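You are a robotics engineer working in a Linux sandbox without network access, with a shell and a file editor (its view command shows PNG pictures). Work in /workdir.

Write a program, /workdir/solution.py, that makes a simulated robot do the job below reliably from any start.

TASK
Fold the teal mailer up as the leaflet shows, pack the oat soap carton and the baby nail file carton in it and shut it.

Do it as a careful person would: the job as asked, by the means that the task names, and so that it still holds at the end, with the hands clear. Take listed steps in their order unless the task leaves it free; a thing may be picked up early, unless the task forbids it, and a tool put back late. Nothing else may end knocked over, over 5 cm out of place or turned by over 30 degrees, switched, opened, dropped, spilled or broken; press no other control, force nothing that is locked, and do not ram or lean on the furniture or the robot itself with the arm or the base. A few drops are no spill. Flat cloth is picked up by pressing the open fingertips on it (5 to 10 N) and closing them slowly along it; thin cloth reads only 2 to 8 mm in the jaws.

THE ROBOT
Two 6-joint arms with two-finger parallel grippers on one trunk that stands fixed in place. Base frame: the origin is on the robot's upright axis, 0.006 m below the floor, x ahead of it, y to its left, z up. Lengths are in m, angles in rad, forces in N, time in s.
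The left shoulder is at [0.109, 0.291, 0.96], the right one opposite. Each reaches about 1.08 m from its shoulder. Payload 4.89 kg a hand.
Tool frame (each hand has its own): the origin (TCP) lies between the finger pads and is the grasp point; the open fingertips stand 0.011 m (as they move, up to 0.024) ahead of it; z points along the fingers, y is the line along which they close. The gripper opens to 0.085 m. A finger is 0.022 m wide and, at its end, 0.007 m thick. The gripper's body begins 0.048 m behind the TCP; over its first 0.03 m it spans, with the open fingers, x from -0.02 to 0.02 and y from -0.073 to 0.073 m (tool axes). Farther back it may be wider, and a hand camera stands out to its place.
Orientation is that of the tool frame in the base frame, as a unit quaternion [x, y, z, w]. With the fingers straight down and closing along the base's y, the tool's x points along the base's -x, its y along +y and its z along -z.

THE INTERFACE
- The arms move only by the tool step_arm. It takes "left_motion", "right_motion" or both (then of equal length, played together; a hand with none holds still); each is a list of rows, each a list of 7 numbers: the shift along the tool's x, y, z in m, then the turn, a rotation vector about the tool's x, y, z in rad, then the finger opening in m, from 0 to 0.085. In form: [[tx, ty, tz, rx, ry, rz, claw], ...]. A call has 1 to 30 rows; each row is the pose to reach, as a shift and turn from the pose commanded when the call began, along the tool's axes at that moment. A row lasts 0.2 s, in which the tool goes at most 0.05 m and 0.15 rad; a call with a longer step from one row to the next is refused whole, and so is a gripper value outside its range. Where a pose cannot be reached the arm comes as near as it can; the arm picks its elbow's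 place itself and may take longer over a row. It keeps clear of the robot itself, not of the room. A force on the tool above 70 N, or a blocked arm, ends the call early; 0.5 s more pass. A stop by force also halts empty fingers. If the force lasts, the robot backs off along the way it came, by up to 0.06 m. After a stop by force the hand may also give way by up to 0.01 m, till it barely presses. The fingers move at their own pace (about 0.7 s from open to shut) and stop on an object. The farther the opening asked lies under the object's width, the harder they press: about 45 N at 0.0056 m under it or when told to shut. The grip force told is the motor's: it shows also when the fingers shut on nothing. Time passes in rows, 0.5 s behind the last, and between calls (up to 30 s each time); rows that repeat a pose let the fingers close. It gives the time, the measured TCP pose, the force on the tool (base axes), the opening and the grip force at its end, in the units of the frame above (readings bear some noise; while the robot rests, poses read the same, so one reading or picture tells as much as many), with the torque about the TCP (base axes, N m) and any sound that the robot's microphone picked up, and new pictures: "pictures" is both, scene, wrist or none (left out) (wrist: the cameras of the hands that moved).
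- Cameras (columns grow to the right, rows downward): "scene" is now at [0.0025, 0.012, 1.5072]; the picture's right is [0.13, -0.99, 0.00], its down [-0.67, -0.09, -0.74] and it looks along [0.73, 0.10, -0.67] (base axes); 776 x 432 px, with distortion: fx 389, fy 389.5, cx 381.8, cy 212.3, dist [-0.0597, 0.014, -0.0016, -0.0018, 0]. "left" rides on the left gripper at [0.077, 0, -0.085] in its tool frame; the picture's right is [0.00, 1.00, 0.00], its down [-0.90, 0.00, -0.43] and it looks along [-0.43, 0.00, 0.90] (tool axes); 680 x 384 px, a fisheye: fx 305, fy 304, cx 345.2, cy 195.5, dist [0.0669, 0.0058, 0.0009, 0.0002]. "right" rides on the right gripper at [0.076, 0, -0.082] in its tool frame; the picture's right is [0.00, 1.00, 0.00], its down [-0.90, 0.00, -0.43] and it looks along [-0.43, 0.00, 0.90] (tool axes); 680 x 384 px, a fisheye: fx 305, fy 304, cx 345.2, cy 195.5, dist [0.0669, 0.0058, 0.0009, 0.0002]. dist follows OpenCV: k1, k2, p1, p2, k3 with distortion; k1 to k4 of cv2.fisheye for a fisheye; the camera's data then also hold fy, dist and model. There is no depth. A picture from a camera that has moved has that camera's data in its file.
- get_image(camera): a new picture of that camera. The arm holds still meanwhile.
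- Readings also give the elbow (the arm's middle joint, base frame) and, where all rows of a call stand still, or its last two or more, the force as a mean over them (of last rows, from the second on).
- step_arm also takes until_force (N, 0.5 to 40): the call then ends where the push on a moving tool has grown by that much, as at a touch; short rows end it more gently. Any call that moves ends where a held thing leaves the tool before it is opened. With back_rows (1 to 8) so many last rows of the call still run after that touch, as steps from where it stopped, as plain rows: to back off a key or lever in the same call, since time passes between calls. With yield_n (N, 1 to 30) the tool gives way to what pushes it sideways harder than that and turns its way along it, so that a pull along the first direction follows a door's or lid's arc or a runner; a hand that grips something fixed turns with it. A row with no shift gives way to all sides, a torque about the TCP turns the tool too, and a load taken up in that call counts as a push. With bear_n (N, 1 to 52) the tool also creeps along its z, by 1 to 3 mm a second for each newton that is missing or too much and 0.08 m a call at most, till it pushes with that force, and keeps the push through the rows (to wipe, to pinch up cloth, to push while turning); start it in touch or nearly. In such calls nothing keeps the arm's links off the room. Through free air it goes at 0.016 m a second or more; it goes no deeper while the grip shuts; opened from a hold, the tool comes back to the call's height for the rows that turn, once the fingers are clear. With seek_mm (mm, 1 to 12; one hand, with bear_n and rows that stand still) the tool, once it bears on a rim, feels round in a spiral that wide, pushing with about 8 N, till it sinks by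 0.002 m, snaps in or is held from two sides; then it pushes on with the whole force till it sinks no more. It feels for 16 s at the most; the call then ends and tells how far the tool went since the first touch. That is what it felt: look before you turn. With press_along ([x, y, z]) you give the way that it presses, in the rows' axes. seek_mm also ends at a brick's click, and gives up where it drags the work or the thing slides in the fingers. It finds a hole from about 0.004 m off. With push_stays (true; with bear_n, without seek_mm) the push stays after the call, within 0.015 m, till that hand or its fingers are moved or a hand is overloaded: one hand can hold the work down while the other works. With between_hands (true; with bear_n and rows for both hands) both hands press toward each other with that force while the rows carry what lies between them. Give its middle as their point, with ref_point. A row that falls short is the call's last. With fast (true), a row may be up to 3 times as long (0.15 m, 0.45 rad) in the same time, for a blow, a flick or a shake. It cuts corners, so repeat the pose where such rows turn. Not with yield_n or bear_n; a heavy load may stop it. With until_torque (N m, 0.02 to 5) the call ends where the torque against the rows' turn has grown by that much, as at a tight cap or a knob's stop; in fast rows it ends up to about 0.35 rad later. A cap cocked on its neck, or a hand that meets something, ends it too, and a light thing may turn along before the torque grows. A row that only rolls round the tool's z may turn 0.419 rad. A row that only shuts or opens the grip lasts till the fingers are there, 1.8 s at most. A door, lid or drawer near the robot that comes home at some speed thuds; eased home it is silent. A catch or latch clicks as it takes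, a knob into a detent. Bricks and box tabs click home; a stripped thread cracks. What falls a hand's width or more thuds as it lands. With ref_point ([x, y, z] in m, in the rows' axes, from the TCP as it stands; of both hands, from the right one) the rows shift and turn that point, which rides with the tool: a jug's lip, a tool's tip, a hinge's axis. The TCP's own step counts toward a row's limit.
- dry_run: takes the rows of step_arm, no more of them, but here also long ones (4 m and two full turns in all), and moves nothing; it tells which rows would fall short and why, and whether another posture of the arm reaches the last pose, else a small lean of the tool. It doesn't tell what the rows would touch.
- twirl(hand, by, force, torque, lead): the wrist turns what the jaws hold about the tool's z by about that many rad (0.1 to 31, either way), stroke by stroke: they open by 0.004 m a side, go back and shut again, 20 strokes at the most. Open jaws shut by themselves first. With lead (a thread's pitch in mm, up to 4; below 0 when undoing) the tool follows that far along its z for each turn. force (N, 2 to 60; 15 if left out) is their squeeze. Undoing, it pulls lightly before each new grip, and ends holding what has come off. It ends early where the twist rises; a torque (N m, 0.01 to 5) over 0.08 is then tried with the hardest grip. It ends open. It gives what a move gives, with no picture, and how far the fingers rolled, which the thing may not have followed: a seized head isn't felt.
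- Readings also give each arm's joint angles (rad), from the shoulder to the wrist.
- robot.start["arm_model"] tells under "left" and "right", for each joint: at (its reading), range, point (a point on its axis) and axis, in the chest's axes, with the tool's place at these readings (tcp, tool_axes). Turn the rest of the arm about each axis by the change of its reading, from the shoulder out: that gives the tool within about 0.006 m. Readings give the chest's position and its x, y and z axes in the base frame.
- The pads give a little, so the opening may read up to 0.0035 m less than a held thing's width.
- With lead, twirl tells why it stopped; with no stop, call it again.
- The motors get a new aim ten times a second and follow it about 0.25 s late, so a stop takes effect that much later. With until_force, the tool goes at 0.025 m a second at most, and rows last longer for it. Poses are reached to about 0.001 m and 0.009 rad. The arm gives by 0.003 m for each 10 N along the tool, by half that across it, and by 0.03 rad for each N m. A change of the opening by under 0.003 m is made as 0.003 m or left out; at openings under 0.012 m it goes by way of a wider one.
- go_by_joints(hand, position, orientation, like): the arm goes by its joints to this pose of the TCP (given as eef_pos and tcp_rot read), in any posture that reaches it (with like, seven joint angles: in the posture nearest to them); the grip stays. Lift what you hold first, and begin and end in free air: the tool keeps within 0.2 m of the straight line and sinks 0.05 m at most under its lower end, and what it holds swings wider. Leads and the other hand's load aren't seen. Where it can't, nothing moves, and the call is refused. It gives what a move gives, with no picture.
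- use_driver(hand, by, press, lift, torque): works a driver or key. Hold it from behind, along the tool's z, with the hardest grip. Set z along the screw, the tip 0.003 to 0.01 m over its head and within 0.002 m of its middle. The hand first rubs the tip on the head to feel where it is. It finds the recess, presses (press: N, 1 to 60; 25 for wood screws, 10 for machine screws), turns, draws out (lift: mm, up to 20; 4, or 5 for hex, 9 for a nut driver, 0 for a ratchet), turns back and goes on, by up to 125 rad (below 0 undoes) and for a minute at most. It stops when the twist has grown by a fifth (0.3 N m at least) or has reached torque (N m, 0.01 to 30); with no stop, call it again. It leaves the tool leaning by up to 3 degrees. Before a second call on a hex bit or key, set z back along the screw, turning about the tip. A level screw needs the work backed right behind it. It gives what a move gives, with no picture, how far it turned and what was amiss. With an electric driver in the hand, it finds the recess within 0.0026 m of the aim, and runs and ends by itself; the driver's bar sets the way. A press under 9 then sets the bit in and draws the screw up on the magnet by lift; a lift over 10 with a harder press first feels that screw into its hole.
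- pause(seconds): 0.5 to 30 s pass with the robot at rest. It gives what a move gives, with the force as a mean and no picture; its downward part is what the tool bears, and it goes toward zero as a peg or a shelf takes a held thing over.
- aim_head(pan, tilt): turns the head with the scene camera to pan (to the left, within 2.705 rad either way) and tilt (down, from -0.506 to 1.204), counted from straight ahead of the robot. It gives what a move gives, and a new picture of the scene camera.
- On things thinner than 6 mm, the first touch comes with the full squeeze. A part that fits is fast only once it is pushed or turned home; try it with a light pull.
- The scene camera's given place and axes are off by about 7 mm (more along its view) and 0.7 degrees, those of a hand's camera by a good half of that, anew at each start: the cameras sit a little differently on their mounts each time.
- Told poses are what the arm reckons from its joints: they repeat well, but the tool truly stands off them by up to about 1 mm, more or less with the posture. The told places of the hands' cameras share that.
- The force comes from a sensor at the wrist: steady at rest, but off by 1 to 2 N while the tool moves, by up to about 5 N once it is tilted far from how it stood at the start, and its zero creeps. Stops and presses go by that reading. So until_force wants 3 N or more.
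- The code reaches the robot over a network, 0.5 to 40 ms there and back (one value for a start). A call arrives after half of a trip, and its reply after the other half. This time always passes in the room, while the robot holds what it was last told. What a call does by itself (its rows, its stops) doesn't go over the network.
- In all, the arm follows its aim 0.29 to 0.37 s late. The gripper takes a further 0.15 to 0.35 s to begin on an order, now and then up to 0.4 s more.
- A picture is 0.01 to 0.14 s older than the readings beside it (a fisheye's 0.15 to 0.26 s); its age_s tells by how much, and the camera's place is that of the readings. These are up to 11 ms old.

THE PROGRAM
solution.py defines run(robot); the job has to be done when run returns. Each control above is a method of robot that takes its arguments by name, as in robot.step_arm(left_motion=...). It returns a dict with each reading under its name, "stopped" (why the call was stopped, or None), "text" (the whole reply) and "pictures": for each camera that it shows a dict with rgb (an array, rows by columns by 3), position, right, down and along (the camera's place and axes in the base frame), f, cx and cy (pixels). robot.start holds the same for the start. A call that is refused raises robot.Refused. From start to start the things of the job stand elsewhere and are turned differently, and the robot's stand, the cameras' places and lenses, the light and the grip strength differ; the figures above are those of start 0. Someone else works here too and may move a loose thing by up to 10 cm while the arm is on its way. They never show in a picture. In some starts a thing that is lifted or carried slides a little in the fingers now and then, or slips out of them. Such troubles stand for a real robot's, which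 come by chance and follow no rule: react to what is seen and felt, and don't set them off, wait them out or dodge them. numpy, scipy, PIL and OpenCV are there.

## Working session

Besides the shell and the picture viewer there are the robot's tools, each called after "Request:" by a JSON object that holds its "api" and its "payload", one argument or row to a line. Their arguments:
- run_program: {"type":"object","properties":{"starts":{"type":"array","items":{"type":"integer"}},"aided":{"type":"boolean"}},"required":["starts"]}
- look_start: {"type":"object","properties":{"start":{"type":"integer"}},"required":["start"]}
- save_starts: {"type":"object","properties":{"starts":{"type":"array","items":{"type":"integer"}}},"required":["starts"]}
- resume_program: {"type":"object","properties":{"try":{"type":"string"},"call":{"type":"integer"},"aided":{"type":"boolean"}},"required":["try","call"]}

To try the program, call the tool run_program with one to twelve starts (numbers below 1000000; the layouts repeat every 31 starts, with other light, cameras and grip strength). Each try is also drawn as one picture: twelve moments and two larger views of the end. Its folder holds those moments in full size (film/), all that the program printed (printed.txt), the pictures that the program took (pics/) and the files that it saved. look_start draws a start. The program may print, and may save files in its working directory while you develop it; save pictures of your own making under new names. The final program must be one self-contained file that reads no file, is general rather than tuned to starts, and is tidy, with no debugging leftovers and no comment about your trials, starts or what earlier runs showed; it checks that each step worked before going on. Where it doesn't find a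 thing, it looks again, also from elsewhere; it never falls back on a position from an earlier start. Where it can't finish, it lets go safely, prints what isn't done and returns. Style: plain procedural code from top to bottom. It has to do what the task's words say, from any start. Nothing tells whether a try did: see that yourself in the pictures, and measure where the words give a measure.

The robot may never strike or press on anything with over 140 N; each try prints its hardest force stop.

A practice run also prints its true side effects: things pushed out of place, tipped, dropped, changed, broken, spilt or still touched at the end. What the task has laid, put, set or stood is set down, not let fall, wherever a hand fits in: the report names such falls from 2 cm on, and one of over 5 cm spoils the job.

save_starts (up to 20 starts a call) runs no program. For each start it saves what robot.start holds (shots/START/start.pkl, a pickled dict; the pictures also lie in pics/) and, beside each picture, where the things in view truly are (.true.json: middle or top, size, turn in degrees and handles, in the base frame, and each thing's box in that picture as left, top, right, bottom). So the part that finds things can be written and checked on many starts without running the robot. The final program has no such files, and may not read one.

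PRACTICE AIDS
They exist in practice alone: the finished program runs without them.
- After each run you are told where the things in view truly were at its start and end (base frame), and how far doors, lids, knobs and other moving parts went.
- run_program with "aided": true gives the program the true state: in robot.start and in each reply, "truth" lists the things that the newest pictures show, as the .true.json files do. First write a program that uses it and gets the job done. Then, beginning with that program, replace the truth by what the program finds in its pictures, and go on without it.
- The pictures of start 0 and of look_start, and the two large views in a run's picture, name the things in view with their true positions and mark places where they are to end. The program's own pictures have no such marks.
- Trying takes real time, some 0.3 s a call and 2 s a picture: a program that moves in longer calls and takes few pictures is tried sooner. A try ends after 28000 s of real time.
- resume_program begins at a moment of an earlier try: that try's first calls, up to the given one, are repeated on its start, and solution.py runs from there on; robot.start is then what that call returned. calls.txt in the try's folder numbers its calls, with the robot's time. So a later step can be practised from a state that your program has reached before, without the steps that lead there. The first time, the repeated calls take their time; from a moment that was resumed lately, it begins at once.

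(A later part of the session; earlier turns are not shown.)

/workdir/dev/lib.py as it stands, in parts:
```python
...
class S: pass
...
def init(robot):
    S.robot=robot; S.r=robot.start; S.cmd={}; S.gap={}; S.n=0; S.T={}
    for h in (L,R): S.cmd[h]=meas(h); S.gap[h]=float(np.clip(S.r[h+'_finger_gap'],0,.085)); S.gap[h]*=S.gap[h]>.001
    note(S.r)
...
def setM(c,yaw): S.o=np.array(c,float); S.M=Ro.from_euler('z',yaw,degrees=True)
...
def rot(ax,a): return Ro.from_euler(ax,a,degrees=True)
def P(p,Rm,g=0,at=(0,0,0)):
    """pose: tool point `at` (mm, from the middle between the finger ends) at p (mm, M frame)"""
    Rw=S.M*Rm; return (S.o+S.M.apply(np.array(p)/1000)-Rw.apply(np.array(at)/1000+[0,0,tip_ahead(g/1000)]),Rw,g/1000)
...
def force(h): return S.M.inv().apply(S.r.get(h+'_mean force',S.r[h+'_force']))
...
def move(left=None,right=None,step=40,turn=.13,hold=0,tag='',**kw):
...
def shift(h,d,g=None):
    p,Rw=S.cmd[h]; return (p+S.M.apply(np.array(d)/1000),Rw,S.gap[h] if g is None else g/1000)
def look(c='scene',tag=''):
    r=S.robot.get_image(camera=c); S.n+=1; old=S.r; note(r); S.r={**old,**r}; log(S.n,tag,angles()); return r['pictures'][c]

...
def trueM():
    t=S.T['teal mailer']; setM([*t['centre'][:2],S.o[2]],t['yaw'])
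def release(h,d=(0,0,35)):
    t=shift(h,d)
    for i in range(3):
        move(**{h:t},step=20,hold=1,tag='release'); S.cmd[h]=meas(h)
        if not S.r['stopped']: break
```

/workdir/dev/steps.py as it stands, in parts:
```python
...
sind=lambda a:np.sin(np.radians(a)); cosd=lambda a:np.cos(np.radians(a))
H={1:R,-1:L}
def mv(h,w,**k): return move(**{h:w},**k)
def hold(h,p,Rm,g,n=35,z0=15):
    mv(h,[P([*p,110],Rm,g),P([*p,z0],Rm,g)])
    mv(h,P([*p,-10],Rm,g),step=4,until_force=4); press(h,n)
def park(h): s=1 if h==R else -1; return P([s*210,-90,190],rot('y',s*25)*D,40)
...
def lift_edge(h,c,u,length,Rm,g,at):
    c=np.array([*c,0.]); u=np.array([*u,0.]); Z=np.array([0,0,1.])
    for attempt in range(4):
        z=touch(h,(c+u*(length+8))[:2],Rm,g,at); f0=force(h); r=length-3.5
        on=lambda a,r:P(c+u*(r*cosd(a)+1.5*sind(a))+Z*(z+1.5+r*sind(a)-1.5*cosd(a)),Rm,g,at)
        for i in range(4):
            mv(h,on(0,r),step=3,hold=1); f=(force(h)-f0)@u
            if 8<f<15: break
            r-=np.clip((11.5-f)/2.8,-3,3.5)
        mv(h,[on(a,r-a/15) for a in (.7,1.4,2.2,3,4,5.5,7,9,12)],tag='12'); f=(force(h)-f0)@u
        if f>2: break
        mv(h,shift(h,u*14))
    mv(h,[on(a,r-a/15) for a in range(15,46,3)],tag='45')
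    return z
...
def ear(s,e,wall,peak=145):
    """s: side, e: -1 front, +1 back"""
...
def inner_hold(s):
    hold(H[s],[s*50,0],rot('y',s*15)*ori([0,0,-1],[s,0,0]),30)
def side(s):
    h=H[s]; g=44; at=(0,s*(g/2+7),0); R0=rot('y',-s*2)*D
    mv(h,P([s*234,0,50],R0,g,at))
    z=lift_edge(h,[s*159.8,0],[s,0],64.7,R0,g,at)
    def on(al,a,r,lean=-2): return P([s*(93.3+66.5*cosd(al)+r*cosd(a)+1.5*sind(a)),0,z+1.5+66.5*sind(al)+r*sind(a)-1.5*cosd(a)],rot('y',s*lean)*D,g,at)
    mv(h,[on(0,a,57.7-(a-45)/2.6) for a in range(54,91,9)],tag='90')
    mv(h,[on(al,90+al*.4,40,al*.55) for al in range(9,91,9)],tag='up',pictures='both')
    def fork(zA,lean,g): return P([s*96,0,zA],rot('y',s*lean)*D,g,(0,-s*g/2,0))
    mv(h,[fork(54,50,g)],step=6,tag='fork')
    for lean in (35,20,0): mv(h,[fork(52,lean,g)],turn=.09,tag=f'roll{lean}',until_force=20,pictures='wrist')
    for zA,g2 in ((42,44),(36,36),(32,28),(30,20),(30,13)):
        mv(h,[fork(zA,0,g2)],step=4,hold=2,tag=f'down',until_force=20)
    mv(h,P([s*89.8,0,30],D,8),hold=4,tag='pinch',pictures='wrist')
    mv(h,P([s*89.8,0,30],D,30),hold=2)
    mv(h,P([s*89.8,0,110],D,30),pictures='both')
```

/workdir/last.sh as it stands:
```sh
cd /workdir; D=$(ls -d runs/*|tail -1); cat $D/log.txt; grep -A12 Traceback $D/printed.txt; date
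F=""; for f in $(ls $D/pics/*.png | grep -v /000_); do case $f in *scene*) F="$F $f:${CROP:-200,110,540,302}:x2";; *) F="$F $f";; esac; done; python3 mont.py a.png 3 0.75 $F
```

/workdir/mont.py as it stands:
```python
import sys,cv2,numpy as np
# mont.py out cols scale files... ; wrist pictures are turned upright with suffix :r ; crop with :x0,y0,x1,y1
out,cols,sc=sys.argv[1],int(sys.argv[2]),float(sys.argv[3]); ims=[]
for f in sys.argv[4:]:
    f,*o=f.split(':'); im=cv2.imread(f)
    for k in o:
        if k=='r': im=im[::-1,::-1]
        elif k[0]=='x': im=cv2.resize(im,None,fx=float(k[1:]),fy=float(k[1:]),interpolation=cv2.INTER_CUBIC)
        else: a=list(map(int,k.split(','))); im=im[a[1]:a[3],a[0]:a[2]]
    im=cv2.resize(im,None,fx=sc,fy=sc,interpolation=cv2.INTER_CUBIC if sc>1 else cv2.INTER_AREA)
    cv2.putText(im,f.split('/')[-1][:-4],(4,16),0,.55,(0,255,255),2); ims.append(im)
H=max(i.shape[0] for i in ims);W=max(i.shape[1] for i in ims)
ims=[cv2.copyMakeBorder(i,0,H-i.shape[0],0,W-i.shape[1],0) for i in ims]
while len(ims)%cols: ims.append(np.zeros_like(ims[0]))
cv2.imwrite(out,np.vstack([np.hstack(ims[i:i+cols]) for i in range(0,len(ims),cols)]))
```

Request:
{"api": "resume_program", "payload": {
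  "try": "017_start17",
  "call": 16,
  "aided": true
}}

```text
start 17: the program crashed; ended at 73 s after 15 calls; force stops 0; side effects: gift box is still touched; picture: runs/019_start17/film.png
truly, at the start (base frame, m): teal mailer middle [0.696, 0.079, 0.747], turned -92.0 degrees; oat soap carton middle [0.836, -0.267, 0.759], turned 30.0 degrees; teal mailer inside top [0.7, 0.079, 0.748], turned -92.0 degrees; baby nail file carton middle [0.916, -0.221, 0.758], turned 30.0 degrees; teal mailer left inner wall middle [0.702, 0.273, 0.747], turned to -0.0 degrees (shut 90.0, open 0.0); teal mailer left wall top middle [0.701, 0.238, 0.747], turned to -0.0 degrees (shut 90.0, open 0.0); teal mailer left outer wall middle [0.7, 0.204, 0.747], turned to 0.0 degrees (shut 90.0, open 0.0); teal mailer left front ear middle [0.613, 0.196, 0.747], turned to -0.0 degrees (shut 90.0, open 0.0); teal mailer left back ear middle [0.786, 0.191, 0.747], turned to 0.0 degrees (shut 90.0, open 0.0); teal mailer front wall middle [0.608, 0.081, 0.747], turned to -0.0 degrees (shut 90.0, open 0.0); teal mailer right inner wall middle [0.69, -0.115, 0.747], turned to -0.0 degrees (shut 90.0, open 0.0); teal mailer right front ear middle [0.606, -0.034, 0.747], turned to -0.0 degrees (shut 90.0, open 0.0); teal mailer left lid wing middle [0.874, 0.178, 0.747], turned to 0.0 degrees (shut 90.0, open 0.0); teal mailer back wall middle [0.784, 0.076, 0.747], turned to -0.0 degrees (shut 90.0, open 0.0); teal mailer right wall top middle [0.691, -0.081, 0.747], turned to -0.0 degrees (shut 90.0, open 0.0); teal mailer right outer wall middle [0.692, -0.046, 0.747], turned to 0.0 degrees (shut 90.0, open 0.0)
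truly, at the end (base frame, m): teal mailer middle [0.699, 0.078, 0.747], turned -91.0 degrees; oat soap carton middle [0.836, -0.267, 0.759], turned 30.0 degrees; teal mailer inside top [0.703, 0.078, 0.748], turned -91.0 degrees; baby nail file carton middle [0.916, -0.221, 0.758], turned 30.0 degrees; teal mailer back wall middle [0.769, 0.077, 0.776], turned to 65.2 degrees (shut 90.0, open 0.0); teal mailer left back ear middle [0.77, 0.192, 0.774], turned to 0.0 degrees (shut 90.0, open 0.0); teal mailer left outer wall middle [0.701, 0.203, 0.747], turned to 0.1 degrees (shut 90.0, open 0.0); teal mailer right front ear middle [0.61, -0.035, 0.747], turned to 0.0 degrees (shut 90.0, open 0.0); teal mailer front wall middle [0.611, 0.08, 0.747], turned to 0.1 degrees (shut 90.0, open 0.0); teal mailer left wall top middle [0.701, 0.238, 0.747], turned to -0.0 degrees (shut 90.0, open 0.0); teal mailer lid middle [0.824, 0.076, 0.84], turned to -24.7 degrees (shut 90.0, open 0.0); teal mailer left front ear middle [0.614, 0.195, 0.747], turned to 0.0 degrees (shut 90.0, open 0.0); teal mailer left lid wing middle [0.814, 0.173, 0.854], turned to 50.4 degrees (shut 90.0, open 0.0); teal mailer right outer wall middle [0.697, -0.047, 0.747], turned to 0.0 degrees (shut 90.0, open 0.0); teal mailer left inner wall middle [0.702, 0.273, 0.747], turned to -0.0 degrees (shut 90.0, open 0.0); teal mailer right back ear middle [0.766, -0.038, 0.774], turned to 0.0 degrees (shut 90.0, open 0.0)
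truly, parts that move: teal mailer left inner wall turns from 90 (shut) to 0 (open) degrees: -0 at the start, -0 to -0 on the way, -0 at the end; teal mailer left wall top turns from 90 (shut) to 0 (open) degrees: -0 at the start, -0 to -0 on the way, -0 at the end; teal mailer left outer wall turns from 90 (shut) to 0 (open) degrees: 0 at the start, 0 to 0.1 on the way, 0.1 at the end; teal mailer left front ear turns from 90 (shut) to 0 (open) degrees: -0 at the start, -0 to -0 on the way, 0 at the end; teal mailer left back ear turns from 90 (shut) to 0 (open) degrees: 0 at the start, 0 to 0 on the way, 0 at the end; teal mailer front wall turns from 90 (shut) to 0 (open) degrees: -0 at the start, -0 to 9.1 on the way, 0.1 at the end; teal mailer right inner wall turns from 90 (shut) to 0 (open) degrees: -0 at the start, -0 to -0 on the way, -0 at the end; teal mailer right front ear turns from 90 (shut) to 0 (open) degrees: -0 at the start, -0 to -0 on the way, 0 at the end
Traceback (most recent call last):
  File "solution.py", line 9, in run
    assert w('front wall')>50
           ^^^^^^^^^^^^^^^^^^
AssertionError
```

```bash
cd /workdir && sh last.sh
```

```text
1  bw=66 l=-25
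2  r[45.1 -30.3 57. ] F[0.8 2.5 0.7] g60.8  bw=66 l=-25 M[0. 0. 2.] -92.0 0
3  r[49.1 -138.3  62.2] F[0.6 1.8 0.3] g0.0  bw=66 llw=50 
4  l[-39.6 23.9 15.8] F[0.3 0.7 -0.8] g60.1  bw=66 llw=50 l=-25 
5  l[-39.9 24.6  5.2] F[-0.1 0.9 0.3] g60.1 STOP bw=66 llw=50 l=-25 
6 press l[-39.3 24.5  4.3] F[-0.4 -6.7 27.7] g62.0  bw=66 llw=50 l=-25 
7  r[49. -138.6  12.4] F[-0.1 1.4 0.4] g0.0  bw=66 llw=50 l=-25 
8  r[48.6 -137.6  2.7] F[-0.3 0.6 2.2] g0.0 STOP bw=66 llw=50 l=-25 
z 0.35284799045653953
9  r[49.5 -129.7  2.7] F[1.6 -6.8 2.9] g0.0  bw=66 llw=50 l=-25 
10  r[49.5 -128.4  2.9] F[4.7 -9.7 4.2] g0.0  bw=66 llw=50 l=-25 M[-0.  1.  2.] -92.0 0
11 12 r[50. -126.9  12.5] F[2.7 -5.6 -2.4] g0.0  bw=66 fw=9 llw=50 l=-25 M[-0.1  2.   2. ] -91.0 0
12 45 r[48.9 -107.4  41.4] F[-0.1 1.9 -0.3] g0.0  bw=65 llw=50 l=-25 M[0.9 3.  2. ] -91.0 0
14 136 r[49.1 -34.4 38.1] F[0.1 1.1 1. ] g0.0  bw=65 llw=50 l=-25 
15 rel r[69.4 -121.3  52.1] F[0.4 2.5 0.2] g0.0  bw=65 llw=50 l=-25 
Traceback (most recent call last):
  File "solution.py", line 9, in run
    assert w('front wall')>50
           ^^^^^^^^^^^^^^^^^^
AssertionError
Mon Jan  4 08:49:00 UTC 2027
```

```bash
cd /workdir && python3 - <<'EOF'
s=open('dev/steps.py').read()
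a=s.index("        mv(h,[on(a,r-a/15) for a in (.7"); b=s.index('def ear')
s=s[:a]+'''        for part in ((.7,1.4,2.2,3,4.5,6.5,9),(12,15,18,21),(24,27,30,33)):
            mv(h,[on(a,r-a/15) for a in part],tag=str(part[-1])); f=(force(h)-f0)@u
            if f<2: break
            if f<8:
                r-=(11-f)/2.8; mv(h,on(part[-1],r-part[-1]/15))
        else: break
        mv(h,shift(h,u*25))
    mv(h,[on(a,r-a/15) for a in range(36,46,3)],tag='45')
    return z
def front(peak=136):
    RR=rot('y',20)*D; at=(-11,-7,0); X=38
    mv(R,P([X+30,-127,60],RR,0,at),pictures='wrist')
    hold(L,[0,27],rot('x',-4)*D,82,42)
    z=lift_edge(R,[X,-56.5],[0,-1],62.5,RR,0,at)
    def on(a,r,k=40): return P([X,-56.5-r*cosd(a)-1.5*sind(a),z+1.5+r*sind(a)-1.5*cosd(a)],rot('y',k)*D,0,at)
    mv(R,[on(a,max(48,55.5-(a-45)/3),min(40,20+(a-45)/2)) for a in range(52,peak+1,7)],hold=20,tag='136',pictures='scene')
    mv(R,[on(a,50) for a in range(125,55,-15)]+[P([X+20,-110,50],rot('y',40)*D,0,at)],tag='rel')
'''+s[b:]
open('dev/steps.py','w').write(s)
EOF
```

```text
(no output)
```

Request:
{"api": "resume_program", "payload": {
  "try": "017_start17",
  "call": 16,
  "aided": true
}}

```text
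start 17: the program ran to its end; ended at 181 s after 64 calls; force stops 1, the hardest at 79 N; side effects: gift box is still touched; picture: runs/020_start17/film.png
truly, at the start (base frame, m): teal mailer middle [0.696, 0.079, 0.747], turned -92.0 degrees; oat soap carton middle [0.836, -0.267, 0.759], turned 30.0 degrees; teal mailer inside top [0.7, 0.079, 0.748], turned -92.0 degrees; baby nail file carton middle [0.916, -0.221, 0.758], turned 30.0 degrees; teal mailer left inner wall middle [0.702, 0.273, 0.747], turned to -0.0 degrees (shut 90.0, open 0.0); teal mailer left wall top middle [0.701, 0.238, 0.747], turned to -0.0 degrees (shut 90.0, open 0.0); teal mailer left outer wall middle [0.7, 0.204, 0.747], turned to 0.0 degrees (shut 90.0, open 0.0); teal mailer left front ear middle [0.613, 0.196, 0.747], turned to -0.0 degrees (shut 90.0, open 0.0); teal mailer left back ear middle [0.786, 0.191, 0.747], turned to 0.0 degrees (shut 90.0, open 0.0); teal mailer front wall middle [0.608, 0.081, 0.747], turned to -0.0 degrees (shut 90.0, open 0.0); teal mailer right inner wall middle [0.69, -0.115, 0.747], turned to -0.0 degrees (shut 90.0, open 0.0); teal mailer right front ear middle [0.606, -0.034, 0.747], turned to -0.0 degrees (shut 90.0, open 0.0); teal mailer left lid wing middle [0.874, 0.178, 0.747], turned to 0.0 degrees (shut 90.0, open 0.0); teal mailer back wall middle [0.784, 0.076, 0.747], turned to -0.0 degrees (shut 90.0, open 0.0); teal mailer right wall top middle [0.691, -0.081, 0.747], turned to -0.0 degrees (shut 90.0, open 0.0); teal mailer right outer wall middle [0.692, -0.046, 0.747], turned to 0.0 degrees (shut 90.0, open 0.0)
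truly, at the end (base frame, m): teal mailer middle [0.703, 0.098, 0.747], turned -87.0 degrees; oat soap carton middle [0.836, -0.267, 0.759], turned 30.0 degrees; teal mailer inside top [0.707, 0.099, 0.748], turned -87.0 degrees; teal mailer right front ear middle [0.662, 0.002, 0.784], turned to 78.7 degrees (shut 90.0, open 0.0); teal mailer right back ear middle [0.761, -0.003, 0.783], turned to 54.5 degrees (shut 90.0, open 0.0); teal mailer right outer wall middle [0.71, -0.026, 0.747], turned to 0.0 degrees (shut 90.0, open 0.0); teal mailer front wall middle [0.634, 0.095, 0.776], turned to 66.5 degrees (shut 90.0, open 0.0); teal mailer back wall middle [0.775, 0.102, 0.775], turned to 61.8 degrees (shut 90.0, open 0.0); teal mailer left front ear middle [0.653, 0.188, 0.785], turned to 84.8 degrees (shut 90.0, open 0.0); teal mailer left back ear middle [0.748, 0.195, 0.785], turned to 81.1 degrees (shut 90.0, open 0.0); teal mailer right wall top middle [0.711, -0.061, 0.747], turned to -0.0 degrees (shut 90.0, open 0.0); teal mailer left lid wing middle [0.819, 0.201, 0.849], turned to 50.0 degrees (shut 90.0, open 0.0); teal mailer left outer wall middle [0.697, 0.223, 0.747], turned to 0.6 degrees (shut 90.0, open 0.0); teal mailer right inner wall middle [0.713, -0.095, 0.747], turned to -0.0 degrees (shut 90.0, open 0.0); teal mailer left wall top middle [0.695, 0.258, 0.748], turned to 0.2 degrees (shut 90.0, open 0.0); teal mailer right lid wing middle [0.839, 0.0, 0.835], turned to 0.0 degrees (shut 90.0, open 0.0)
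truly, parts that move: teal mailer left inner wall turns from 90 (shut) to 0 (open) degrees: -0 at the start, -0.8 to 14.8 on the way, -0.8 at the end; teal mailer left wall top turns from 90 (shut) to 0 (open) degrees: -0 at the start, -0 to 15.8 on the way, 0.2 at the end; teal mailer left outer wall turns from 90 (shut) to 0 (open) degrees: 0 at the start, 0 to 4.7 on the way, 0.6 at the end; teal mailer left front ear turns from 90 (shut) to 0 (open) degrees: -0 at the start, -0 to 148.6 on the way, 84.8 at the end; teal mailer left back ear turns from 90 (shut) to 0 (open) degrees: 0 at the start, 0 to 140.5 on the way, 81.1 at the end; teal mailer front wall turns from 90 (shut) to 0 (open) degrees: -0 at the start, -0 to 130.4 on the way, 66.5 at the end; teal mailer right inner wall turns from 90 (shut) to 0 (open) degrees: -0 at the start, -0 to -0 on the way, -0 at the end; teal mailer right front ear turns from 90 (shut) to 0 (open) degrees: -0 at the start, -0 to 140.5 on the way, 78.7 at the end
```

```bash
cd /workdir && sh last.sh
```

```text
1  bw=66 l=-25
2  r[45.1 -30.3 57. ] F[0.8 2.5 0.7] g60.8  bw=66 l=-25 M[0. 0. 2.] -92.0 0
3  r[61.4 -138.  62.5] F[1.1 2.2 -0.2] g0.0  bw=66 llw=50 
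4  l[-0.1 26.5 15. ] F[0.4 0.6 -0.2] g81.9  bw=66 llw=50 l=-25 
5  l[-0.5 26.1 4.3] F[0.1 0.6 1.3] g81.9 STOP bw=66 llw=50 l=-25 
6 press l[1.2 26.2 2.8] F[-1.4 -11.5 34.3] g86.6  bw=66 llw=50 l=-25 
7  r[32. -137.7  12.4] F[0. 1.5 0.7] g0.0  bw=66 llw=50 l=-25 
8  r[32. -137.8  2.7] F[0.2 2.2 1.8] g0.0 STOP bw=66 llw=50 l=-25 
z 0.26531275203223176
9  r[31.8 -129.5  2.9] F[2.6 -7.3 2.6] g0.0  bw=66 llw=50 l=-25 M[-0.  1.  2.] -92.0 0
10 9 r[31.9 -127.7  9.8] F[1.8 -4.6 -1.3] g0.0  bw=66 fw=7 llw=50 l=-25 
11  r[32.1 -127.5  9.9] F[2.6 -8.2 -0.6] g0.0  bw=65 fw=7 llw=50 l=-25 M[-0.1  2.   2. ] -92.0 0
12 21 r[32.3 -124.7  21.1] F[2.6 -8.3 -1.5] g0.0  bw=65 fw=17 llw=50 l=-25 M[0.9 2.  2. ] -92.0 0
13 33 r[32. -119.5  32.3] F[3.6 -11.1  2.6] g0.0  bw=65 fw=28 llw=50 l=-25 M[0.9 3.  2. ] -92.0 0
14 45 r[31.8 -111.4  44. ] F[5.2 -11.7  7.2] g0.0  bw=65 fw=41 llw=50 l=-25 
16 136 r[32.7 -34.3 41.7] F[0.7 2.1 4.2] g0.0  bw=65 fw=130 llw=50 l=-25 
17 rel r[52.2 -120.7  54.6] F[0.8 3.4 0.3] g0.0  bw=65 fw=75 llw=50 l=-25 
18 ear0 r[132.9 -87.1 26.3] F[0.4 3.6 0.5] g0.0  bw=65 fw=75 llw=50 l=-25 M[0. 0. 2.] -92.0 0
19 ear r[61.8 -30.  34.8] F[1.4 4.5 0.7] g0.0 STOP stopped in row 30 (left hand): the force on the tool passed its limit at 79 N (the readings are from after the stop); the commande bw=65 fw=65 llw=50 l=-25 rfe=140 
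20 rel r[159.1 -0.3 70.7] F[0.8 3.6 0.3] g0.0  bw=65 fw=65 l=-25 rfe=79 M[-1. -0.  2.] -92.0 0
21 ear0 r[133.7 90.5 21.2] F[1.5 3.9 0.5] g0.0  bw=65 fw=65 l=-25 rfe=79 
22 ear r[70.7 35.7 43.4] F[32.4 -7.4 9.1] g0.0 STOP stopped in row 18 (left hand): the held thing left the tool; the commanded pose is now the measured one bw=69 fw=65 l=-26 rbe=98 rfe=79 M[-16.1   1.4   2. ] -87.0 0
23 rel r[160.3  0.7 68.7] F[0.7 4.2 0.6] g0.0  bw=66 fw=65 l=-26 rbe=54 rfe=79 M[-20.1   2.3   2. ] -87.0 0
24 release l[-9.8 31.4 38.8] F[0.6 0.4 -0.2] g81.1  bw=66 fw=65 llw=50 l=-26 rbe=54 rfe=79 
25  l[-209.9 -89.9 190.5] F[-0.2 0.1 -0.6] g40.2 r[161.4  0.7 128.9] F[0.5 3.2 0.7] g0.0  fw=65 llw=50 rbe=54 rfe=79 
26  r[51.4 0.6 13.7] F[0.1 1.8 0.8] g30.0  bw=66 fw=65 l=-26 rbe=54 rfe=79 M[0. 0. 2.] -87.0 0
27  r[51.1 0.  7.5] F[0.9 1.4 1.8] g30.0 STOP bw=66 fw=65 l=-26 rbe=54 rfe=79 M[0.1 1.  2. ] -87.0 0
28 press r[51.2 0.7 6.6] F[3.3 -5. 28. ] g31.6  bw=66 fw=65 l=-26 rbe=54 rfe=79 
29 ear0 l[-134.5 -92.  22.5] F[-1.2 0.1 -1.1] g0.0  bw=66 fw=65 rbe=54 rfe=79 
31 ear l[-60.9 -37.5 39. ] F[-1.4 1. -0.6] g0.0  bw=66 fw=67 lfe=149 rbe=54 rfe=79 
32 rel l[-159.3  -0.4  70. ] F[-0.9 0.2 -1.1] g0.0  bw=66 fw=67 lfe=86 rbe=54 rfe=79 
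33 ear0 l[-134.6  90.1  21.3] F[-1.1 0.4 -1. ] g0.0  bw=66 fw=67 llw=50 rbe=54 rfe=79 
35 ear l[-61.1 36.2 38.6] F[-1.3 -0.3 -0.7] g0.0  bw=62 fw=67 lbe=140 lfe=86 llw=50 l=-26 rbe=54 rfe=79 
36 rel l[-159.4  -0.7  69.9] F[-0.8 0.4 -0.8] g0.0  bw=62 fw=67 lbe=81 lfe=86 rbe=54 rfe=79 
37  l[-262.4  -0.3  51.8] F[0.6 0.5 -0.6] g44.5  bw=62 fw=67 l=-26 rbe=54 rfe=79 M[0. 0. 2.] -87.0 0
38  l[-260.6  -0.7  11.6] F[0.5 0.4 0.3] g44.5  bw=62 fw=67 l=-26 rbe=54 rfe=79 
39  l[-260.3  -0.9  1.7] F[-0.  1.3 1.4] g44.5 STOP bw=62 fw=67 l=-26 rbe=54 rfe=79 
z 0.7404860824180568
40  l[-250.5  0.1  2.2] F[-2.2 0.4 -0.4] g44.5  bw=62 fw=67 l=-26 rbe=54 rfe=79 
41  l[-247.6  0.   2.1] F[-2.1 -0.2 -0.2] g44.9  bw=62 fw=67 l=-26 rbe=54 rfe=79 
42  l[-245.1  0.1  1.8] F[-2.7 -0.6 -0.5] g44.9  bw=62 fw=67 l=-26 rbe=54 rfe=79 
43  l[-242.   0.4  1.7] F[-3.2 -0.6 -0.5] g45.2  bw=62 fw=67 l=-26 rbe=54 rfe=79 
44 9 l[-238.2  0.5  9.3] F[-3.4 -1.6 0.2] g45.6  bw=62 fw=67 lbe=81 lfe=86 liw=3 low=3 lwt=3 rbe=54 rfe=79 
45  l[-235.7  0.4  9.3] F[-4.3 -0.7 0.3] g45.6  bw=62 fw=67 lbe=81 lfe=86 liw=4 low=3 lwt=4 rbe=54 rfe=79 
46 21 l[-232.3  0.3  17.3] F[-3.7 -0.3 0.2] g45.6  bw=62 fw=67 lbe=81 lfe=86 liw=7 low=4 lwt=7 rbe=54 rfe=79 
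47  l[-230.4  0.6  17.1] F[-4.5 1.8 0.3] g46.0  bw=62 fw=67 lbe=81 lfe=86 liw=7 low=4 lwt=8 rbe=54 rfe=79 
48 33 l[-226.   0.2  24.2] F[-4.7 -0.9 0.4] g46.0  bw=62 fw=67 lbe=81 lfe=86 liw=11 low=5 lwt=11 rbe=54 rfe=79 
49  l[-223.8  0.5  23.2] F[-5. -0.6 1. ] g46.4  bw=62 fw=67 lbe=81 lfe=86 liw=11 low=5 lwt=12 rbe=54 rfe=79 
50 45 l[-218.4  0.5  29.7] F[-4.3 -0.5 0.9] g46.4  bw=62 fw=67 lbe=81 lfe=86 liw=15 low=5 lwt=16 rbe=54 rfe=79 
51 90 l[-190.8  0.2  43.5] F[-0.1 0.8 -0.1] g44.5  bw=62 fw=67 lbe=81 lfe=86 rbe=54 rfe=79 
52 up l[-90.4  0.1 79.8] F[-0.9 0.3 -1. ] g44.5  bw=62 fw=67 lbe=81 lfe=86 llw=50 rbe=54 rfe=79 
53 fork l[-82.2 -0.1 70.4] F[-0.9 0.2 -0.7] g44.5  bw=62 fw=67 lbe=81 lfe=86 llw=50 rbe=54 rfe=79 
54 roll35 l[-78.4 -0.1 64.5] F[-0.8 0.2 -1.1] g44.5  bw=62 fw=67 lbe=81 lfe=86 llw=50 rbe=54 rfe=79 
55 roll20 l[-75.5  0.  59.3] F[-0.7 0.5 -0.3] g44.5  bw=62 fw=67 lbe=81 lfe=86 llw=50 rbe=54 rfe=79 
56 roll0 l[-74.3  0.1 52.3] F[-0.1 0.6 -0.2] g44.5  bw=62 fw=67 lbe=81 lfe=86 llw=50 rbe=54 rfe=79 
57 down l[-74.1 -0.4 41.4] F[0.2 0.5 0. ] g44.5  bw=62 fw=67 lbe=81 lfe=86 llw=50 rbe=54 rfe=79 
58 down l[-78.3 -0.6 35.7] F[0.3 0.5 0. ] g36.3  bw=62 fw=67 lbe=81 lfe=86 llw=50 rbe=54 rfe=79 
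59 down l[-82.5  0.1 31.5] F[0.5 0.3 -0.2] g28.5  bw=62 fw=67 lbe=81 lfe=86 llw=50 rbe=54 rfe=79 
60 down l[-86.6  0.1 29.6] F[0.3 0.3 -0.3] g20.3  bw=62 fw=67 lbe=81 lfe=86 llw=50 rbe=54 rfe=79 
61 down l[-89.5 -0.4 29.9] F[0.6 0.4 -0.4] g13.7  bw=62 fw=67 lbe=81 lfe=86 llw=50 rbe=54 rfe=79 
62 pinch l[-90.4  0.1 29.4] F[0.5 0.4 -0.2] g9.0  bw=62 fw=67 lbe=81 lfe=86 llw=50 rbe=54 rfe=79 
63  l[-90.2 -0.6 29.8] F[0.5 0.4 -0.3] g30.0  bw=62 fw=66 lbe=81 lfe=85 llw=50 rbe=54 rfe=79 
64  l[-90.1 -0. 109.4] F[0.2 0.3 -0.9] g30.0  bw=62 fw=66 lbe=81 lfe=85 llw=50 rbe=54 rfe=79 
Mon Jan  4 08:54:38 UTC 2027
```

```bash
cd /workdir
python3 - <<'EOF'
s=open('dev/steps.py').read()
a=s.index('def side'); b=s.index('    def fork(zA')
s=s[:a]+'''def side(s):
    h=H[s]; g=44; at=(0,s*7,0)
    mv(h,P([s*234,0,50],D,0,at),pictures='wrist')
    z=lift_edge(h,[s*159.8,0],[s,0],64.7,D,0,at)
    def on(al,a,r,lean=0,g=0): return P([s*(93.3+66.5*cosd(al)+r*cosd(a)+1.5*sind(a)),0,z+1.5+66.5*sind(al)+r*sind(a)-1.5*cosd(a)],rot('y',s*lean)*D,g,(0,s*(g/2+7),0))
    mv(h,[on(0,a,57.7-(a-45)/2.6) for a in range(54,91,9)],tag='90')
    mv(h,[on(18,97,40,10,g)],hold=2,tag='open')
    mv(h,[on(al,90+al*.4,40,al*.55,g) for al in range(27,91,9)],tag='up',pictures='both')
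'''+s[b:]
open('dev/steps.py','w').write(s)
EOF
cat > solution.py <<'EOF'
import sys; sys.path.insert(0,'/workdir/dev')
from steps import *
def run(robot):
    init(robot); S.gap[L]=.082
    setM([0.696,0.079,0.745],-92); look(); trueM()
    w=lambda n:S.T['teal mailer '+n]['now']
    mv(R,[shift(R,[80,0,10])]); release(L); mv(L,shift(L,[0,0,70])); inner_hold(-1); trueM()
    ear(1,-1,w('front wall')); ear(1,1,w('back wall'))
    release(L); move([shift(L,[0,0,80]),park(L)],[shift(R,[0,0,60])]); trueM()
    inner_hold(1)
    ear(-1,-1,w('front wall')); ear(-1,1,w('back wall')); trueM()
    side(-1)
EOF
sed -n 32,35p runs/020_start17/calls.txt
```

```text
32 74.7 s step_arm
33 77.2 s step_arm
34 80.0 s step_arm
35 86.4 s step_arm
```

Request:
{"api": "resume_program", "payload": {
  "try": "020_start17",
  "call": 33,
  "aided": true
}}

```text
start 17: the program ran to its end; ended at 191 s after 54 calls; force stops 0; side effects: gift box is still touched; picture: runs/021_start17/film.png
truly, at the start (base frame, m): teal mailer middle [0.696, 0.079, 0.747], turned -92.0 degrees; oat soap carton middle [0.836, -0.267, 0.759], turned 30.0 degrees; teal mailer inside top [0.7, 0.079, 0.748], turned -92.0 degrees; baby nail file carton middle [0.916, -0.221, 0.758], turned 30.0 degrees; teal mailer left inner wall middle [0.702, 0.273, 0.747], turned to -0.0 degrees (shut 90.0, open 0.0); teal mailer left wall top middle [0.701, 0.238, 0.747], turned to -0.0 degrees (shut 90.0, open 0.0); teal mailer left outer wall middle [0.7, 0.204, 0.747], turned to 0.0 degrees (shut 90.0, open 0.0); teal mailer left front ear middle [0.613, 0.196, 0.747], turned to -0.0 degrees (shut 90.0, open 0.0); teal mailer left back ear middle [0.786, 0.191, 0.747], turned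 to 0.0 degrees (shut 90.0, open 0.0); teal mailer front wall middle [0.608, 0.081, 0.747], turned to -0.0 degrees (shut 90.0, open 0.0); teal mailer right inner wall middle [0.69, -0.115, 0.747], turned to -0.0 degrees (shut 90.0, open 0.0); teal mailer right front ear middle [0.606, -0.034, 0.747], turned to -0.0 degrees (shut 90.0, open 0.0); teal mailer left lid wing middle [0.874, 0.178, 0.747], turned to 0.0 degrees (shut 90.0, open 0.0); teal mailer back wall middle [0.784, 0.076, 0.747], turned to -0.0 degrees (shut 90.0, open 0.0); teal mailer right wall top middle [0.691, -0.081, 0.747], turned to -0.0 degrees (shut 90.0, open 0.0); teal mailer right outer wall middle [0.692, -0.046, 0.747], turned to 0.0 degrees (shut 90.0, open 0.0)
truly, at the end (base frame, m): teal mailer middle [0.7, 0.079, 0.747], turned -92.0 degrees; oat soap carton middle [0.836, -0.267, 0.759], turned 30.0 degrees; teal mailer inside top [0.704, 0.079, 0.748], turned -92.0 degrees; baby nail file carton middle [0.916, -0.221, 0.758], turned 30.0 degrees; teal mailer right front ear middle [0.653, -0.013, 0.784], turned to 82.7 degrees (shut 90.0, open 0.0); teal mailer right back ear middle [0.747, -0.016, 0.785], turned to 81.7 degrees (shut 90.0, open 0.0); teal mailer right outer wall middle [0.696, -0.046, 0.747], turned to 0.2 degrees (shut 90.0, open 0.0); teal mailer front wall middle [0.632, 0.08, 0.776], turned to 67.9 degrees (shut 90.0, open 0.0); teal mailer back wall middle [0.772, 0.077, 0.774], turned to 60.0 degrees (shut 90.0, open 0.0); teal mailer left front ear middle [0.658, 0.172, 0.784], turned to 83.8 degrees (shut 90.0, open 0.0); teal mailer left back ear middle [0.752, 0.17, 0.785], turned to 83.5 degrees (shut 90.0, open 0.0); teal mailer right wall top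 middle [0.696, -0.081, 0.747], turned to -0.0 degrees (shut 90.0, open 0.0); teal mailer left lid wing middle [0.825, 0.172, 0.848], turned to 50.2 degrees (shut 90.0, open 0.0); teal mailer left outer wall middle [0.703, 0.204, 0.747], turned to 0.1 degrees (shut 90.0, open 0.0); teal mailer right inner wall middle [0.695, -0.115, 0.747], turned to -0.0 degrees (shut 90.0, open 0.0); teal mailer left inner wall middle [0.705, 0.263, 0.769], turned to 46.1 degrees (shut 90.0, open 0.0)
truly, parts that move: teal mailer left inner wall turns from 90 (shut) to 0 (open) degrees: -0 at the start, -0 to 91.9 on the way, 46.1 at the end; teal mailer left wall top turns from 90 (shut) to 0 (open) degrees: -0 at the start, -0.5 to 13.8 on the way, -0.4 at the end; teal mailer left outer wall turns from 90 (shut) to 0 (open) degrees: 0 at the start, 0 to 4 on the way, 0.1 at the end; teal mailer left front ear turns from 90 (shut) to 0 (open) degrees: -0 at the start, -0 to 145 on the way, 83.8 at the end; teal mailer left back ear turns from 90 (shut) to 0 (open) degrees: 0 at the start, 0 to 144.5 on the way, 83.5 at the end; teal mailer front wall turns from 90 (shut) to 0 (open) degrees: -0 at the start, -0 to 130.4 on the way, 67.9 at the end; teal mailer right inner wall turns from 90 (shut) to 0 (open) degrees: -0 at the start, -0 to -0 on the way, -0 at the end; teal mailer right front ear turns from 90 (shut) to 0 (open) degrees: -0 at the start, -0 to 143.3 on the way, 82.7 at the end
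```

```bash
cd /workdir && sh last.sh | cut -c1-190; ls runs/021_start17/pics | grep png
```

```text
1  bw=65 fw=75 llw=50 l=-25
2  r[131.1 -124.1  64.3] F[0.2 3.8 -0.1] g0.0  bw=65 fw=75 llw=50 l=-25 M[0. 0. 2.] -92.0 0
3 release l[-1.5 24.2 14.9] F[0.3 0.2 -0.1] g81.9 STOP stopped in row 3 (left hand): the held thing left the tool; the commanded pose is now the measured one bw=65 fw=75 llw=50 l=-25 
4 release l[-0.2 25.9 35.5] F[0.4 0.1 -0.4] g81.9  bw=65 fw=75 llw=50 l=-25 
5  l[-0.3 25.7 105.9] F[0.3 0.1 -0.9] g81.9  bw=65 fw=75 llw=50 l=-25 
6  l[-50.1 -0.2 15. ] F[-0.1 0.2 -0.2] g29.6  bw=65 fw=75 llw=50 l=-25 
7  l[-50.2 -0.4  6.7] F[-0.7 -0.3 0.6] g29.6 STOP bw=65 fw=75 llw=50 l=-25 
8 press l[-50.3  0.3  5.7] F[-1.2 -6.6 28.1] g31.6  bw=65 fw=75 llw=50 l=-25 
9 ear0 r[132.7 -87.6 26.2] F[0.4 4. 0.7] g0.0  bw=65 fw=75 llw=50 
11 ear r[62.1 -30.6 34.8] F[1.4 4.3 0.8] g0.0  bw=65 fw=71 rfe=143 
12 rel r[160.3 -0.7 69.4] F[0.3 3.1 1. ] g0.0  bw=65 fw=71 rfe=83 
13 ear0 r[134.9 91.7 20.7] F[0.9 3.8 1.2] g0.0  bw=65 fw=71 
15 ear r[61. 36.6 37.9] F[1.3 3.1 1. ] g0.0  bw=62 fw=71 l=-25 rbe=142 rfe=83 
16 rel r[160.4 -0.5 69.5] F[-0.1 4.4 -0.1] g0.0  bw=61 fw=71 rbe=82 rfe=83 
17 release l[-50.5 -0.5 24. ] F[-0.4 0.4 -0.9] g29.6 STOP stopped in row 3 (left hand): the held thing left the tool; the commanded pose is now the measured one bw=61 fw=71 llw=50 rbe=82 rfe
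18 release l[-50.5  0.5 40.2] F[-0.4 0.1 -0.9] g29.6  bw=61 fw=71 llw=50 rbe=82 rfe=83 
19  l[-209.7 -89.5 190.8] F[-0.3 -0.1 -0.3] g39.8 r[159.6 -0.6 129.8] F[1.2 3.9 0.2] g0.0  bw=61 fw=71 l=-25 rbe=82 rfe=83 
20  r[49.6 -0.3 14.2] F[0.2 1.3 0.8] g30.0  bw=61 fw=71 l=-25 rbe=82 rfe=83 
21  r[49.8 0.2 7.4] F[0.3 1.5 1.5] g30.0 STOP bw=61 fw=71 l=-25 rbe=82 rfe=83 M[-1. -0.  2.] -92.0 0
22 press r[49.6 0.6 6.9] F[3.2 -3.3 27.8] g31.6  bw=61 fw=71 l=-25 rbe=82 rfe=83 
23 ear0 l[-133.9 -89.2  25. ] F[-0.8 0.6 -0.7] g0.0  bw=61 fw=71 rbe=82 rfe=83 
25 ear l[-61.8 -33.7 36.3] F[-1.3 0.9 -0.6] g0.0  bw=61 fw=69 lfe=145 rbe=82 rfe=83 
26 rel l[-160.3  -0.4  70.7] F[-0.6 0.3 -0.9] g0.0  bw=61 fw=69 lfe=84 rbe=82 rfe=83 
27 ear0 l[-135.2  93.4  19.3] F[-1.3 0.2 -0.8] g0.0  bw=61 fw=69 llw=50 rbe=82 rfe=83 
29 ear l[-60.  38.7 39.1] F[-1.3 -0.1 -0.6] g0.0  bw=61 fw=69 lbe=144 lfe=84 llw=50 l=-25 rbe=82 rfe=83 
30 rel l[-160.3  0.6  69.9] F[-0.8 0.1 -1.1] g0.0  bw=60 fw=69 lbe=84 lfe=84 rbe=82 rfe=83 
31  l[-241.2  1.  50.9] F[-0.  0.4 -0.2] g0.0  bw=60 fw=69 lfe=84 rbe=82 rfe=83 M[-0.  1.  2.] -92.0 0
32  l[-239.7  0.3  10.5] F[0.1 0.7 -0.1] g0.0  bw=60 fw=69 lfe=84 rbe=82 rfe=83 
33  l[-239.7  0.5  0.8] F[-0.2 -0.3 1.9] g0.0 STOP bw=60 fw=69 lfe=84 rbe=82 rfe=83 
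z 0.7849880308269384
34  l[-229.7  -0.3  0.8] F[-4.3 -0.7 0.6] g0.0  bw=60 fw=69 lbe=84 lfe=84 rbe=82 rfe=83 
35  l[-228.9  -0.2  0.6] F[-8.9 -1.1 1. ] g0.0  bw=60 fw=69 lbe=84 lfe=84 rbe=82 rfe=83 
36 9 l[-227.9  -0.1  9.4] F[-9.5 -1.2 0.5] g0.0  bw=60 fw=69 lbe=84 lfe=84 liw=4 lwt=4 rbe=82 rfe=83 
37 21 l[-225.1  0.1  21.6] F[-11.  -1.3  2.1] g0.0  bw=60 fw=69 lbe=84 lfe=84 liw=10 lwt=9 rbe=82 rfe=83 
38 33 l[-219.8  0.  32.5] F[-11.9 -1.7  4.4] g0.0  bw=60 fw=69 lbe=84 lfe=84 liw=17 lwt=14 rbe=82 rfe=83 
39 45 l[-211.4  0.1  43.6] F[-10.7 -2.9  7.2] g0.0  bw=60 fw=69 lbe=84 lfe=84 liw=32 lwt=12 rbe=82 rfe=83 
40 90 l[-168.   0.6  57.5] F[-1.4 -5.5 31.2] g0.0  bw=60 fw=69 lbe=84 lfe=84 liw=92 rbe=82 rfe=83 
41 open l[-182.6  0.3  57.6] F[-0.6 0.7 0.1] g44.5  bw=60 fw=69 lbe=84 lfe=84 liw=87 low=4 lwt=8 rbe=82 rfe=83 
42 up l[-90.2 -0.  80.5] F[-0.7 0.2 -1.1] g44.5  bw=60 fw=69 lbe=84 lfe=84 liw=46 llw=50 rbe=82 rfe=83 
43 fork l[-82.5 -0.2 70.4] F[-0.8 0.1 -1. ] g44.5  bw=60 fw=69 lbe=84 lfe=84 liw=46 llw=50 rbe=82 rfe=83 
44 roll35 l[-78.6 -0.4 65.1] F[-0.6 0.3 -0.9] g44.5  bw=60 fw=69 lbe=84 lfe=84 liw=46 llw=50 rbe=82 rfe=83 
45 roll20 l[-75.9 -0.4 59.4] F[-0.5 -0. -0.5] g44.5  bw=60 fw=69 lbe=84 lfe=84 liw=46 llw=50 rbe=82 rfe=83 
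46 roll0 l[-74.3  0.3 52.2] F[-0.3 0.1 -0.3] g44.5  bw=60 fw=69 lbe=84 lfe=84 liw=46 llw=50 rbe=82 rfe=83 
47 down l[-74.1 -0.9 42. ] F[0.4 0.4 -0.1] g44.5  bw=60 fw=69 lbe=84 lfe=84 liw=46 llw=50 rbe=82 rfe=83 
48 down l[-78.3 -0.7 36.1] F[0.3 0.6 -0.1] g36.3  bw=60 fw=69 lbe=84 lfe=84 liw=46 llw=50 rbe=82 rfe=83 
49 down l[-82.3 -0.3 31.4] F[0.3 0.5 -0. ] g27.7  bw=60 fw=69 lbe=84 lfe=84 liw=46 llw=50 rbe=82 rfe=83 
50 down l[-86.5  0.1 29.9] F[0.2 0.6 -0.3] g19.5  bw=60 fw=69 lbe=84 lfe=83 liw=46 llw=50 rbe=82 rfe=83 
51 down l[-89.8 -0.7 30.2] F[0.3 1. -0.2] g12.5  bw=60 fw=68 lbe=84 lfe=84 liw=46 llw=50 rbe=82 rfe=83 
52 pinch l[-90.3 -0.3 30.3] F[0.3 0.9 -0.3] g7.0  bw=60 fw=68 lbe=84 lfe=84 liw=46 llw=50 rbe=82 rfe=83 
53  l[-90.3 -0.  29.4] F[0.4 0.6 0. ] g30.4  bw=60 fw=68 lbe=84 lfe=84 liw=46 llw=50 rbe=82 rfe=83 
54  l[-89.9 -0.5 110.7] F[0.2 0.8 -0.5] g30.4  bw=60 fw=68 lbe=84 lfe=84 liw=46 llw=50 rbe=82 rfe=83 
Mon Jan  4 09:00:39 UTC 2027
048_scene.png
058_right.png
061_right.png
062_right.png
063_right.png
067_right.png
068_right.png
077_left.png
080_left.png
081_left.png
082_left.png
085_left.png
086_left.png
087_left.png
100_left.png
100_scene.png
102_left.png
103_left.png
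104_left.png
111_left.png
113_left.png
113_scene.png
```

```bash
cd /workdir && python3 - <<'EOF'
s=open('dev/steps.py').read()
s=s.replace("    mv(h,[on(a,r-a/15) for a in range(36,46,3)],tag='45')\n","")
s=s.replace("for a in range(52,peak+1,7)],hold=20,tag='136'","for a in range(38,peak+1,7)],hold=20,tag='136'").replace("min(40,20+(a-45)/2)","min(40,20+(a-38)/2)")
s=s.replace("g=44; at=(0,s*7,0)","g=44; at=(0,s*4.5,0)").replace("(0,s*(g/2+7),0)","(0,s*(g/2+4.5),0)")
a=s.index("    mv(h,[on(0,a,57.7"); b=s.index('    def fork(zA')
s=s[:a]+'''    mv(h,[on(0,a,58.5-(a-33)/14,(a-33)*.9) for a in range(39,76,6)],tag='75')
    mv(h,[on(0,82,50,40),on(3,90,42,40)],step=5,tag='90')
    mv(h,[on(18,97,40,40),on(30,102,36,40,g)],step=10,hold=2,tag='open')
    mv(h,[on(al,90+al*.4,40,35+al/6,g) for al in range(36,91,9)],tag='up',pictures='both')
'''+s[b:]
open('dev/steps.py','w').write(s)
EOF
cat > solution.py <<'EOF'
import sys; sys.path.insert(0,'/workdir/dev')
from steps import *
def run(robot):
    init(robot); S.gap[R]=.03
    setM([0.696,0.079,0.745],-92); look('right'); look('left'); trueM()
    side(-1)
EOF
```

```text
(no output)
```

Request:
{"api": "resume_program", "payload": {
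  "try": "021_start17",
  "call": 63,
  "aided": true
}}

```text
start 17: the program ran to its end; ended at 203 s after 25 calls; force stops 0; side effects: gift box is still touched; picture: runs/022_start17/film.png
truly, at the start (base frame, m): teal mailer middle [0.696, 0.079, 0.747], turned -92.0 degrees; oat soap carton middle [0.836, -0.267, 0.759], turned 30.0 degrees; teal mailer inside top [0.7, 0.079, 0.748], turned -92.0 degrees; baby nail file carton middle [0.916, -0.221, 0.758], turned 30.0 degrees; teal mailer left inner wall middle [0.702, 0.273, 0.747], turned to -0.0 degrees (shut 90.0, open 0.0); teal mailer left wall top middle [0.701, 0.238, 0.747], turned to -0.0 degrees (shut 90.0, open 0.0); teal mailer left outer wall middle [0.7, 0.204, 0.747], turned to 0.0 degrees (shut 90.0, open 0.0); teal mailer left front ear middle [0.613, 0.196, 0.747], turned to -0.0 degrees (shut 90.0, open 0.0); teal mailer left back ear middle [0.786, 0.191, 0.747], turned to 0.0 degrees (shut 90.0, open 0.0); teal mailer front wall middle [0.608, 0.081, 0.747], turned to -0.0 degrees (shut 90.0, open 0.0); teal mailer right inner wall middle [0.69, -0.115, 0.747], turned to -0.0 degrees (shut 90.0, open 0.0); teal mailer right front ear middle [0.606, -0.034, 0.747], turned to -0.0 degrees (shut 90.0, open 0.0); teal mailer left lid wing middle [0.874, 0.178, 0.747], turned to 0.0 degrees (shut 90.0, open 0.0); teal mailer back wall middle [0.784, 0.076, 0.747], turned to -0.0 degrees (shut 90.0, open 0.0); teal mailer right wall top middle [0.691, -0.081, 0.747], turned to -0.0 degrees (shut 90.0, open 0.0); teal mailer right outer wall middle [0.692, -0.046, 0.747], turned to 0.0 degrees (shut 90.0, open 0.0)
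truly, at the end (base frame, m): teal mailer middle [0.7, 0.079, 0.747], turned -92.0 degrees; oat soap carton middle [0.836, -0.267, 0.759], turned 30.0 degrees; teal mailer inside top [0.704, 0.078, 0.748], turned -92.0 degrees; baby nail file carton middle [0.916, -0.221, 0.758], turned 30.0 degrees; teal mailer right front ear middle [0.653, -0.013, 0.784], turned to 82.7 degrees (shut 90.0, open 0.0); teal mailer right back ear middle [0.745, -0.016, 0.785], turned to 81.7 degrees (shut 90.0, open 0.0); teal mailer right outer wall middle [0.697, -0.046, 0.747], turned to 0.2 degrees (shut 90.0, open 0.0); teal mailer left inner wall middle [0.704, 0.223, 0.818], turned to 62.6 degrees (shut 90.0, open 0.0); teal mailer front wall middle [0.632, 0.08, 0.776], turned to 68.9 degrees (shut 90.0, open 0.0); teal mailer back wall middle [0.77, 0.077, 0.775], turned to 64.5 degrees (shut 90.0, open 0.0); teal mailer left front ear middle [0.658, 0.173, 0.784], turned to 82.5 degrees (shut 90.0, open 0.0); teal mailer left back ear middle [0.75, 0.173, 0.785], turned to 76.7 degrees (shut 90.0, open 0.0); teal mailer right wall top middle [0.696, -0.081, 0.747], turned to -0.0 degrees (shut 90.0, open 0.0); teal mailer left wall top middle [0.704, 0.226, 0.786], turned to 1.5 degrees (shut 90.0, open 0.0); teal mailer left outer wall middle [0.703, 0.198, 0.765], turned to 35.6 degrees (shut 90.0, open 0.0); teal mailer left lid wing middle [0.817, 0.172, 0.853], turned to 50.3 degrees (shut 90.0, open 0.0)
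truly, parts that move: teal mailer left inner wall turns from 90 (shut) to 0 (open) degrees: -0 at the start, -0 to 106.1 on the way, 62.6 at the end; teal mailer left wall top turns from 90 (shut) to 0 (open) degrees: -0 at the start, -0 to 13.9 on the way, 1.5 at the end; teal mailer left outer wall turns from 90 (shut) to 0 (open) degrees: 0 at the start, 0 to 70.3 on the way, 35.6 at the end; teal mailer left front ear turns from 90 (shut) to 0 (open) degrees: -0 at the start, -0 to 145 on the way, 82.5 at the end; teal mailer left back ear turns from 90 (shut) to 0 (open) degrees: 0 at the start, 0 to 144.5 on the way, 76.7 at the end; teal mailer front wall turns from 90 (shut) to 0 (open) degrees: -0 at the start, -0 to 74.6 on the way, 68.9 at the end; teal mailer right inner wall turns from 90 (shut) to 0 (open) degrees: -0 at the start, -0 to -0 on the way, -0 at the end; teal mailer right front ear turns from 90 (shut) to 0 (open) degrees: -0 at the start, -0 to 143.3 on the way, 82.7 at the end
```

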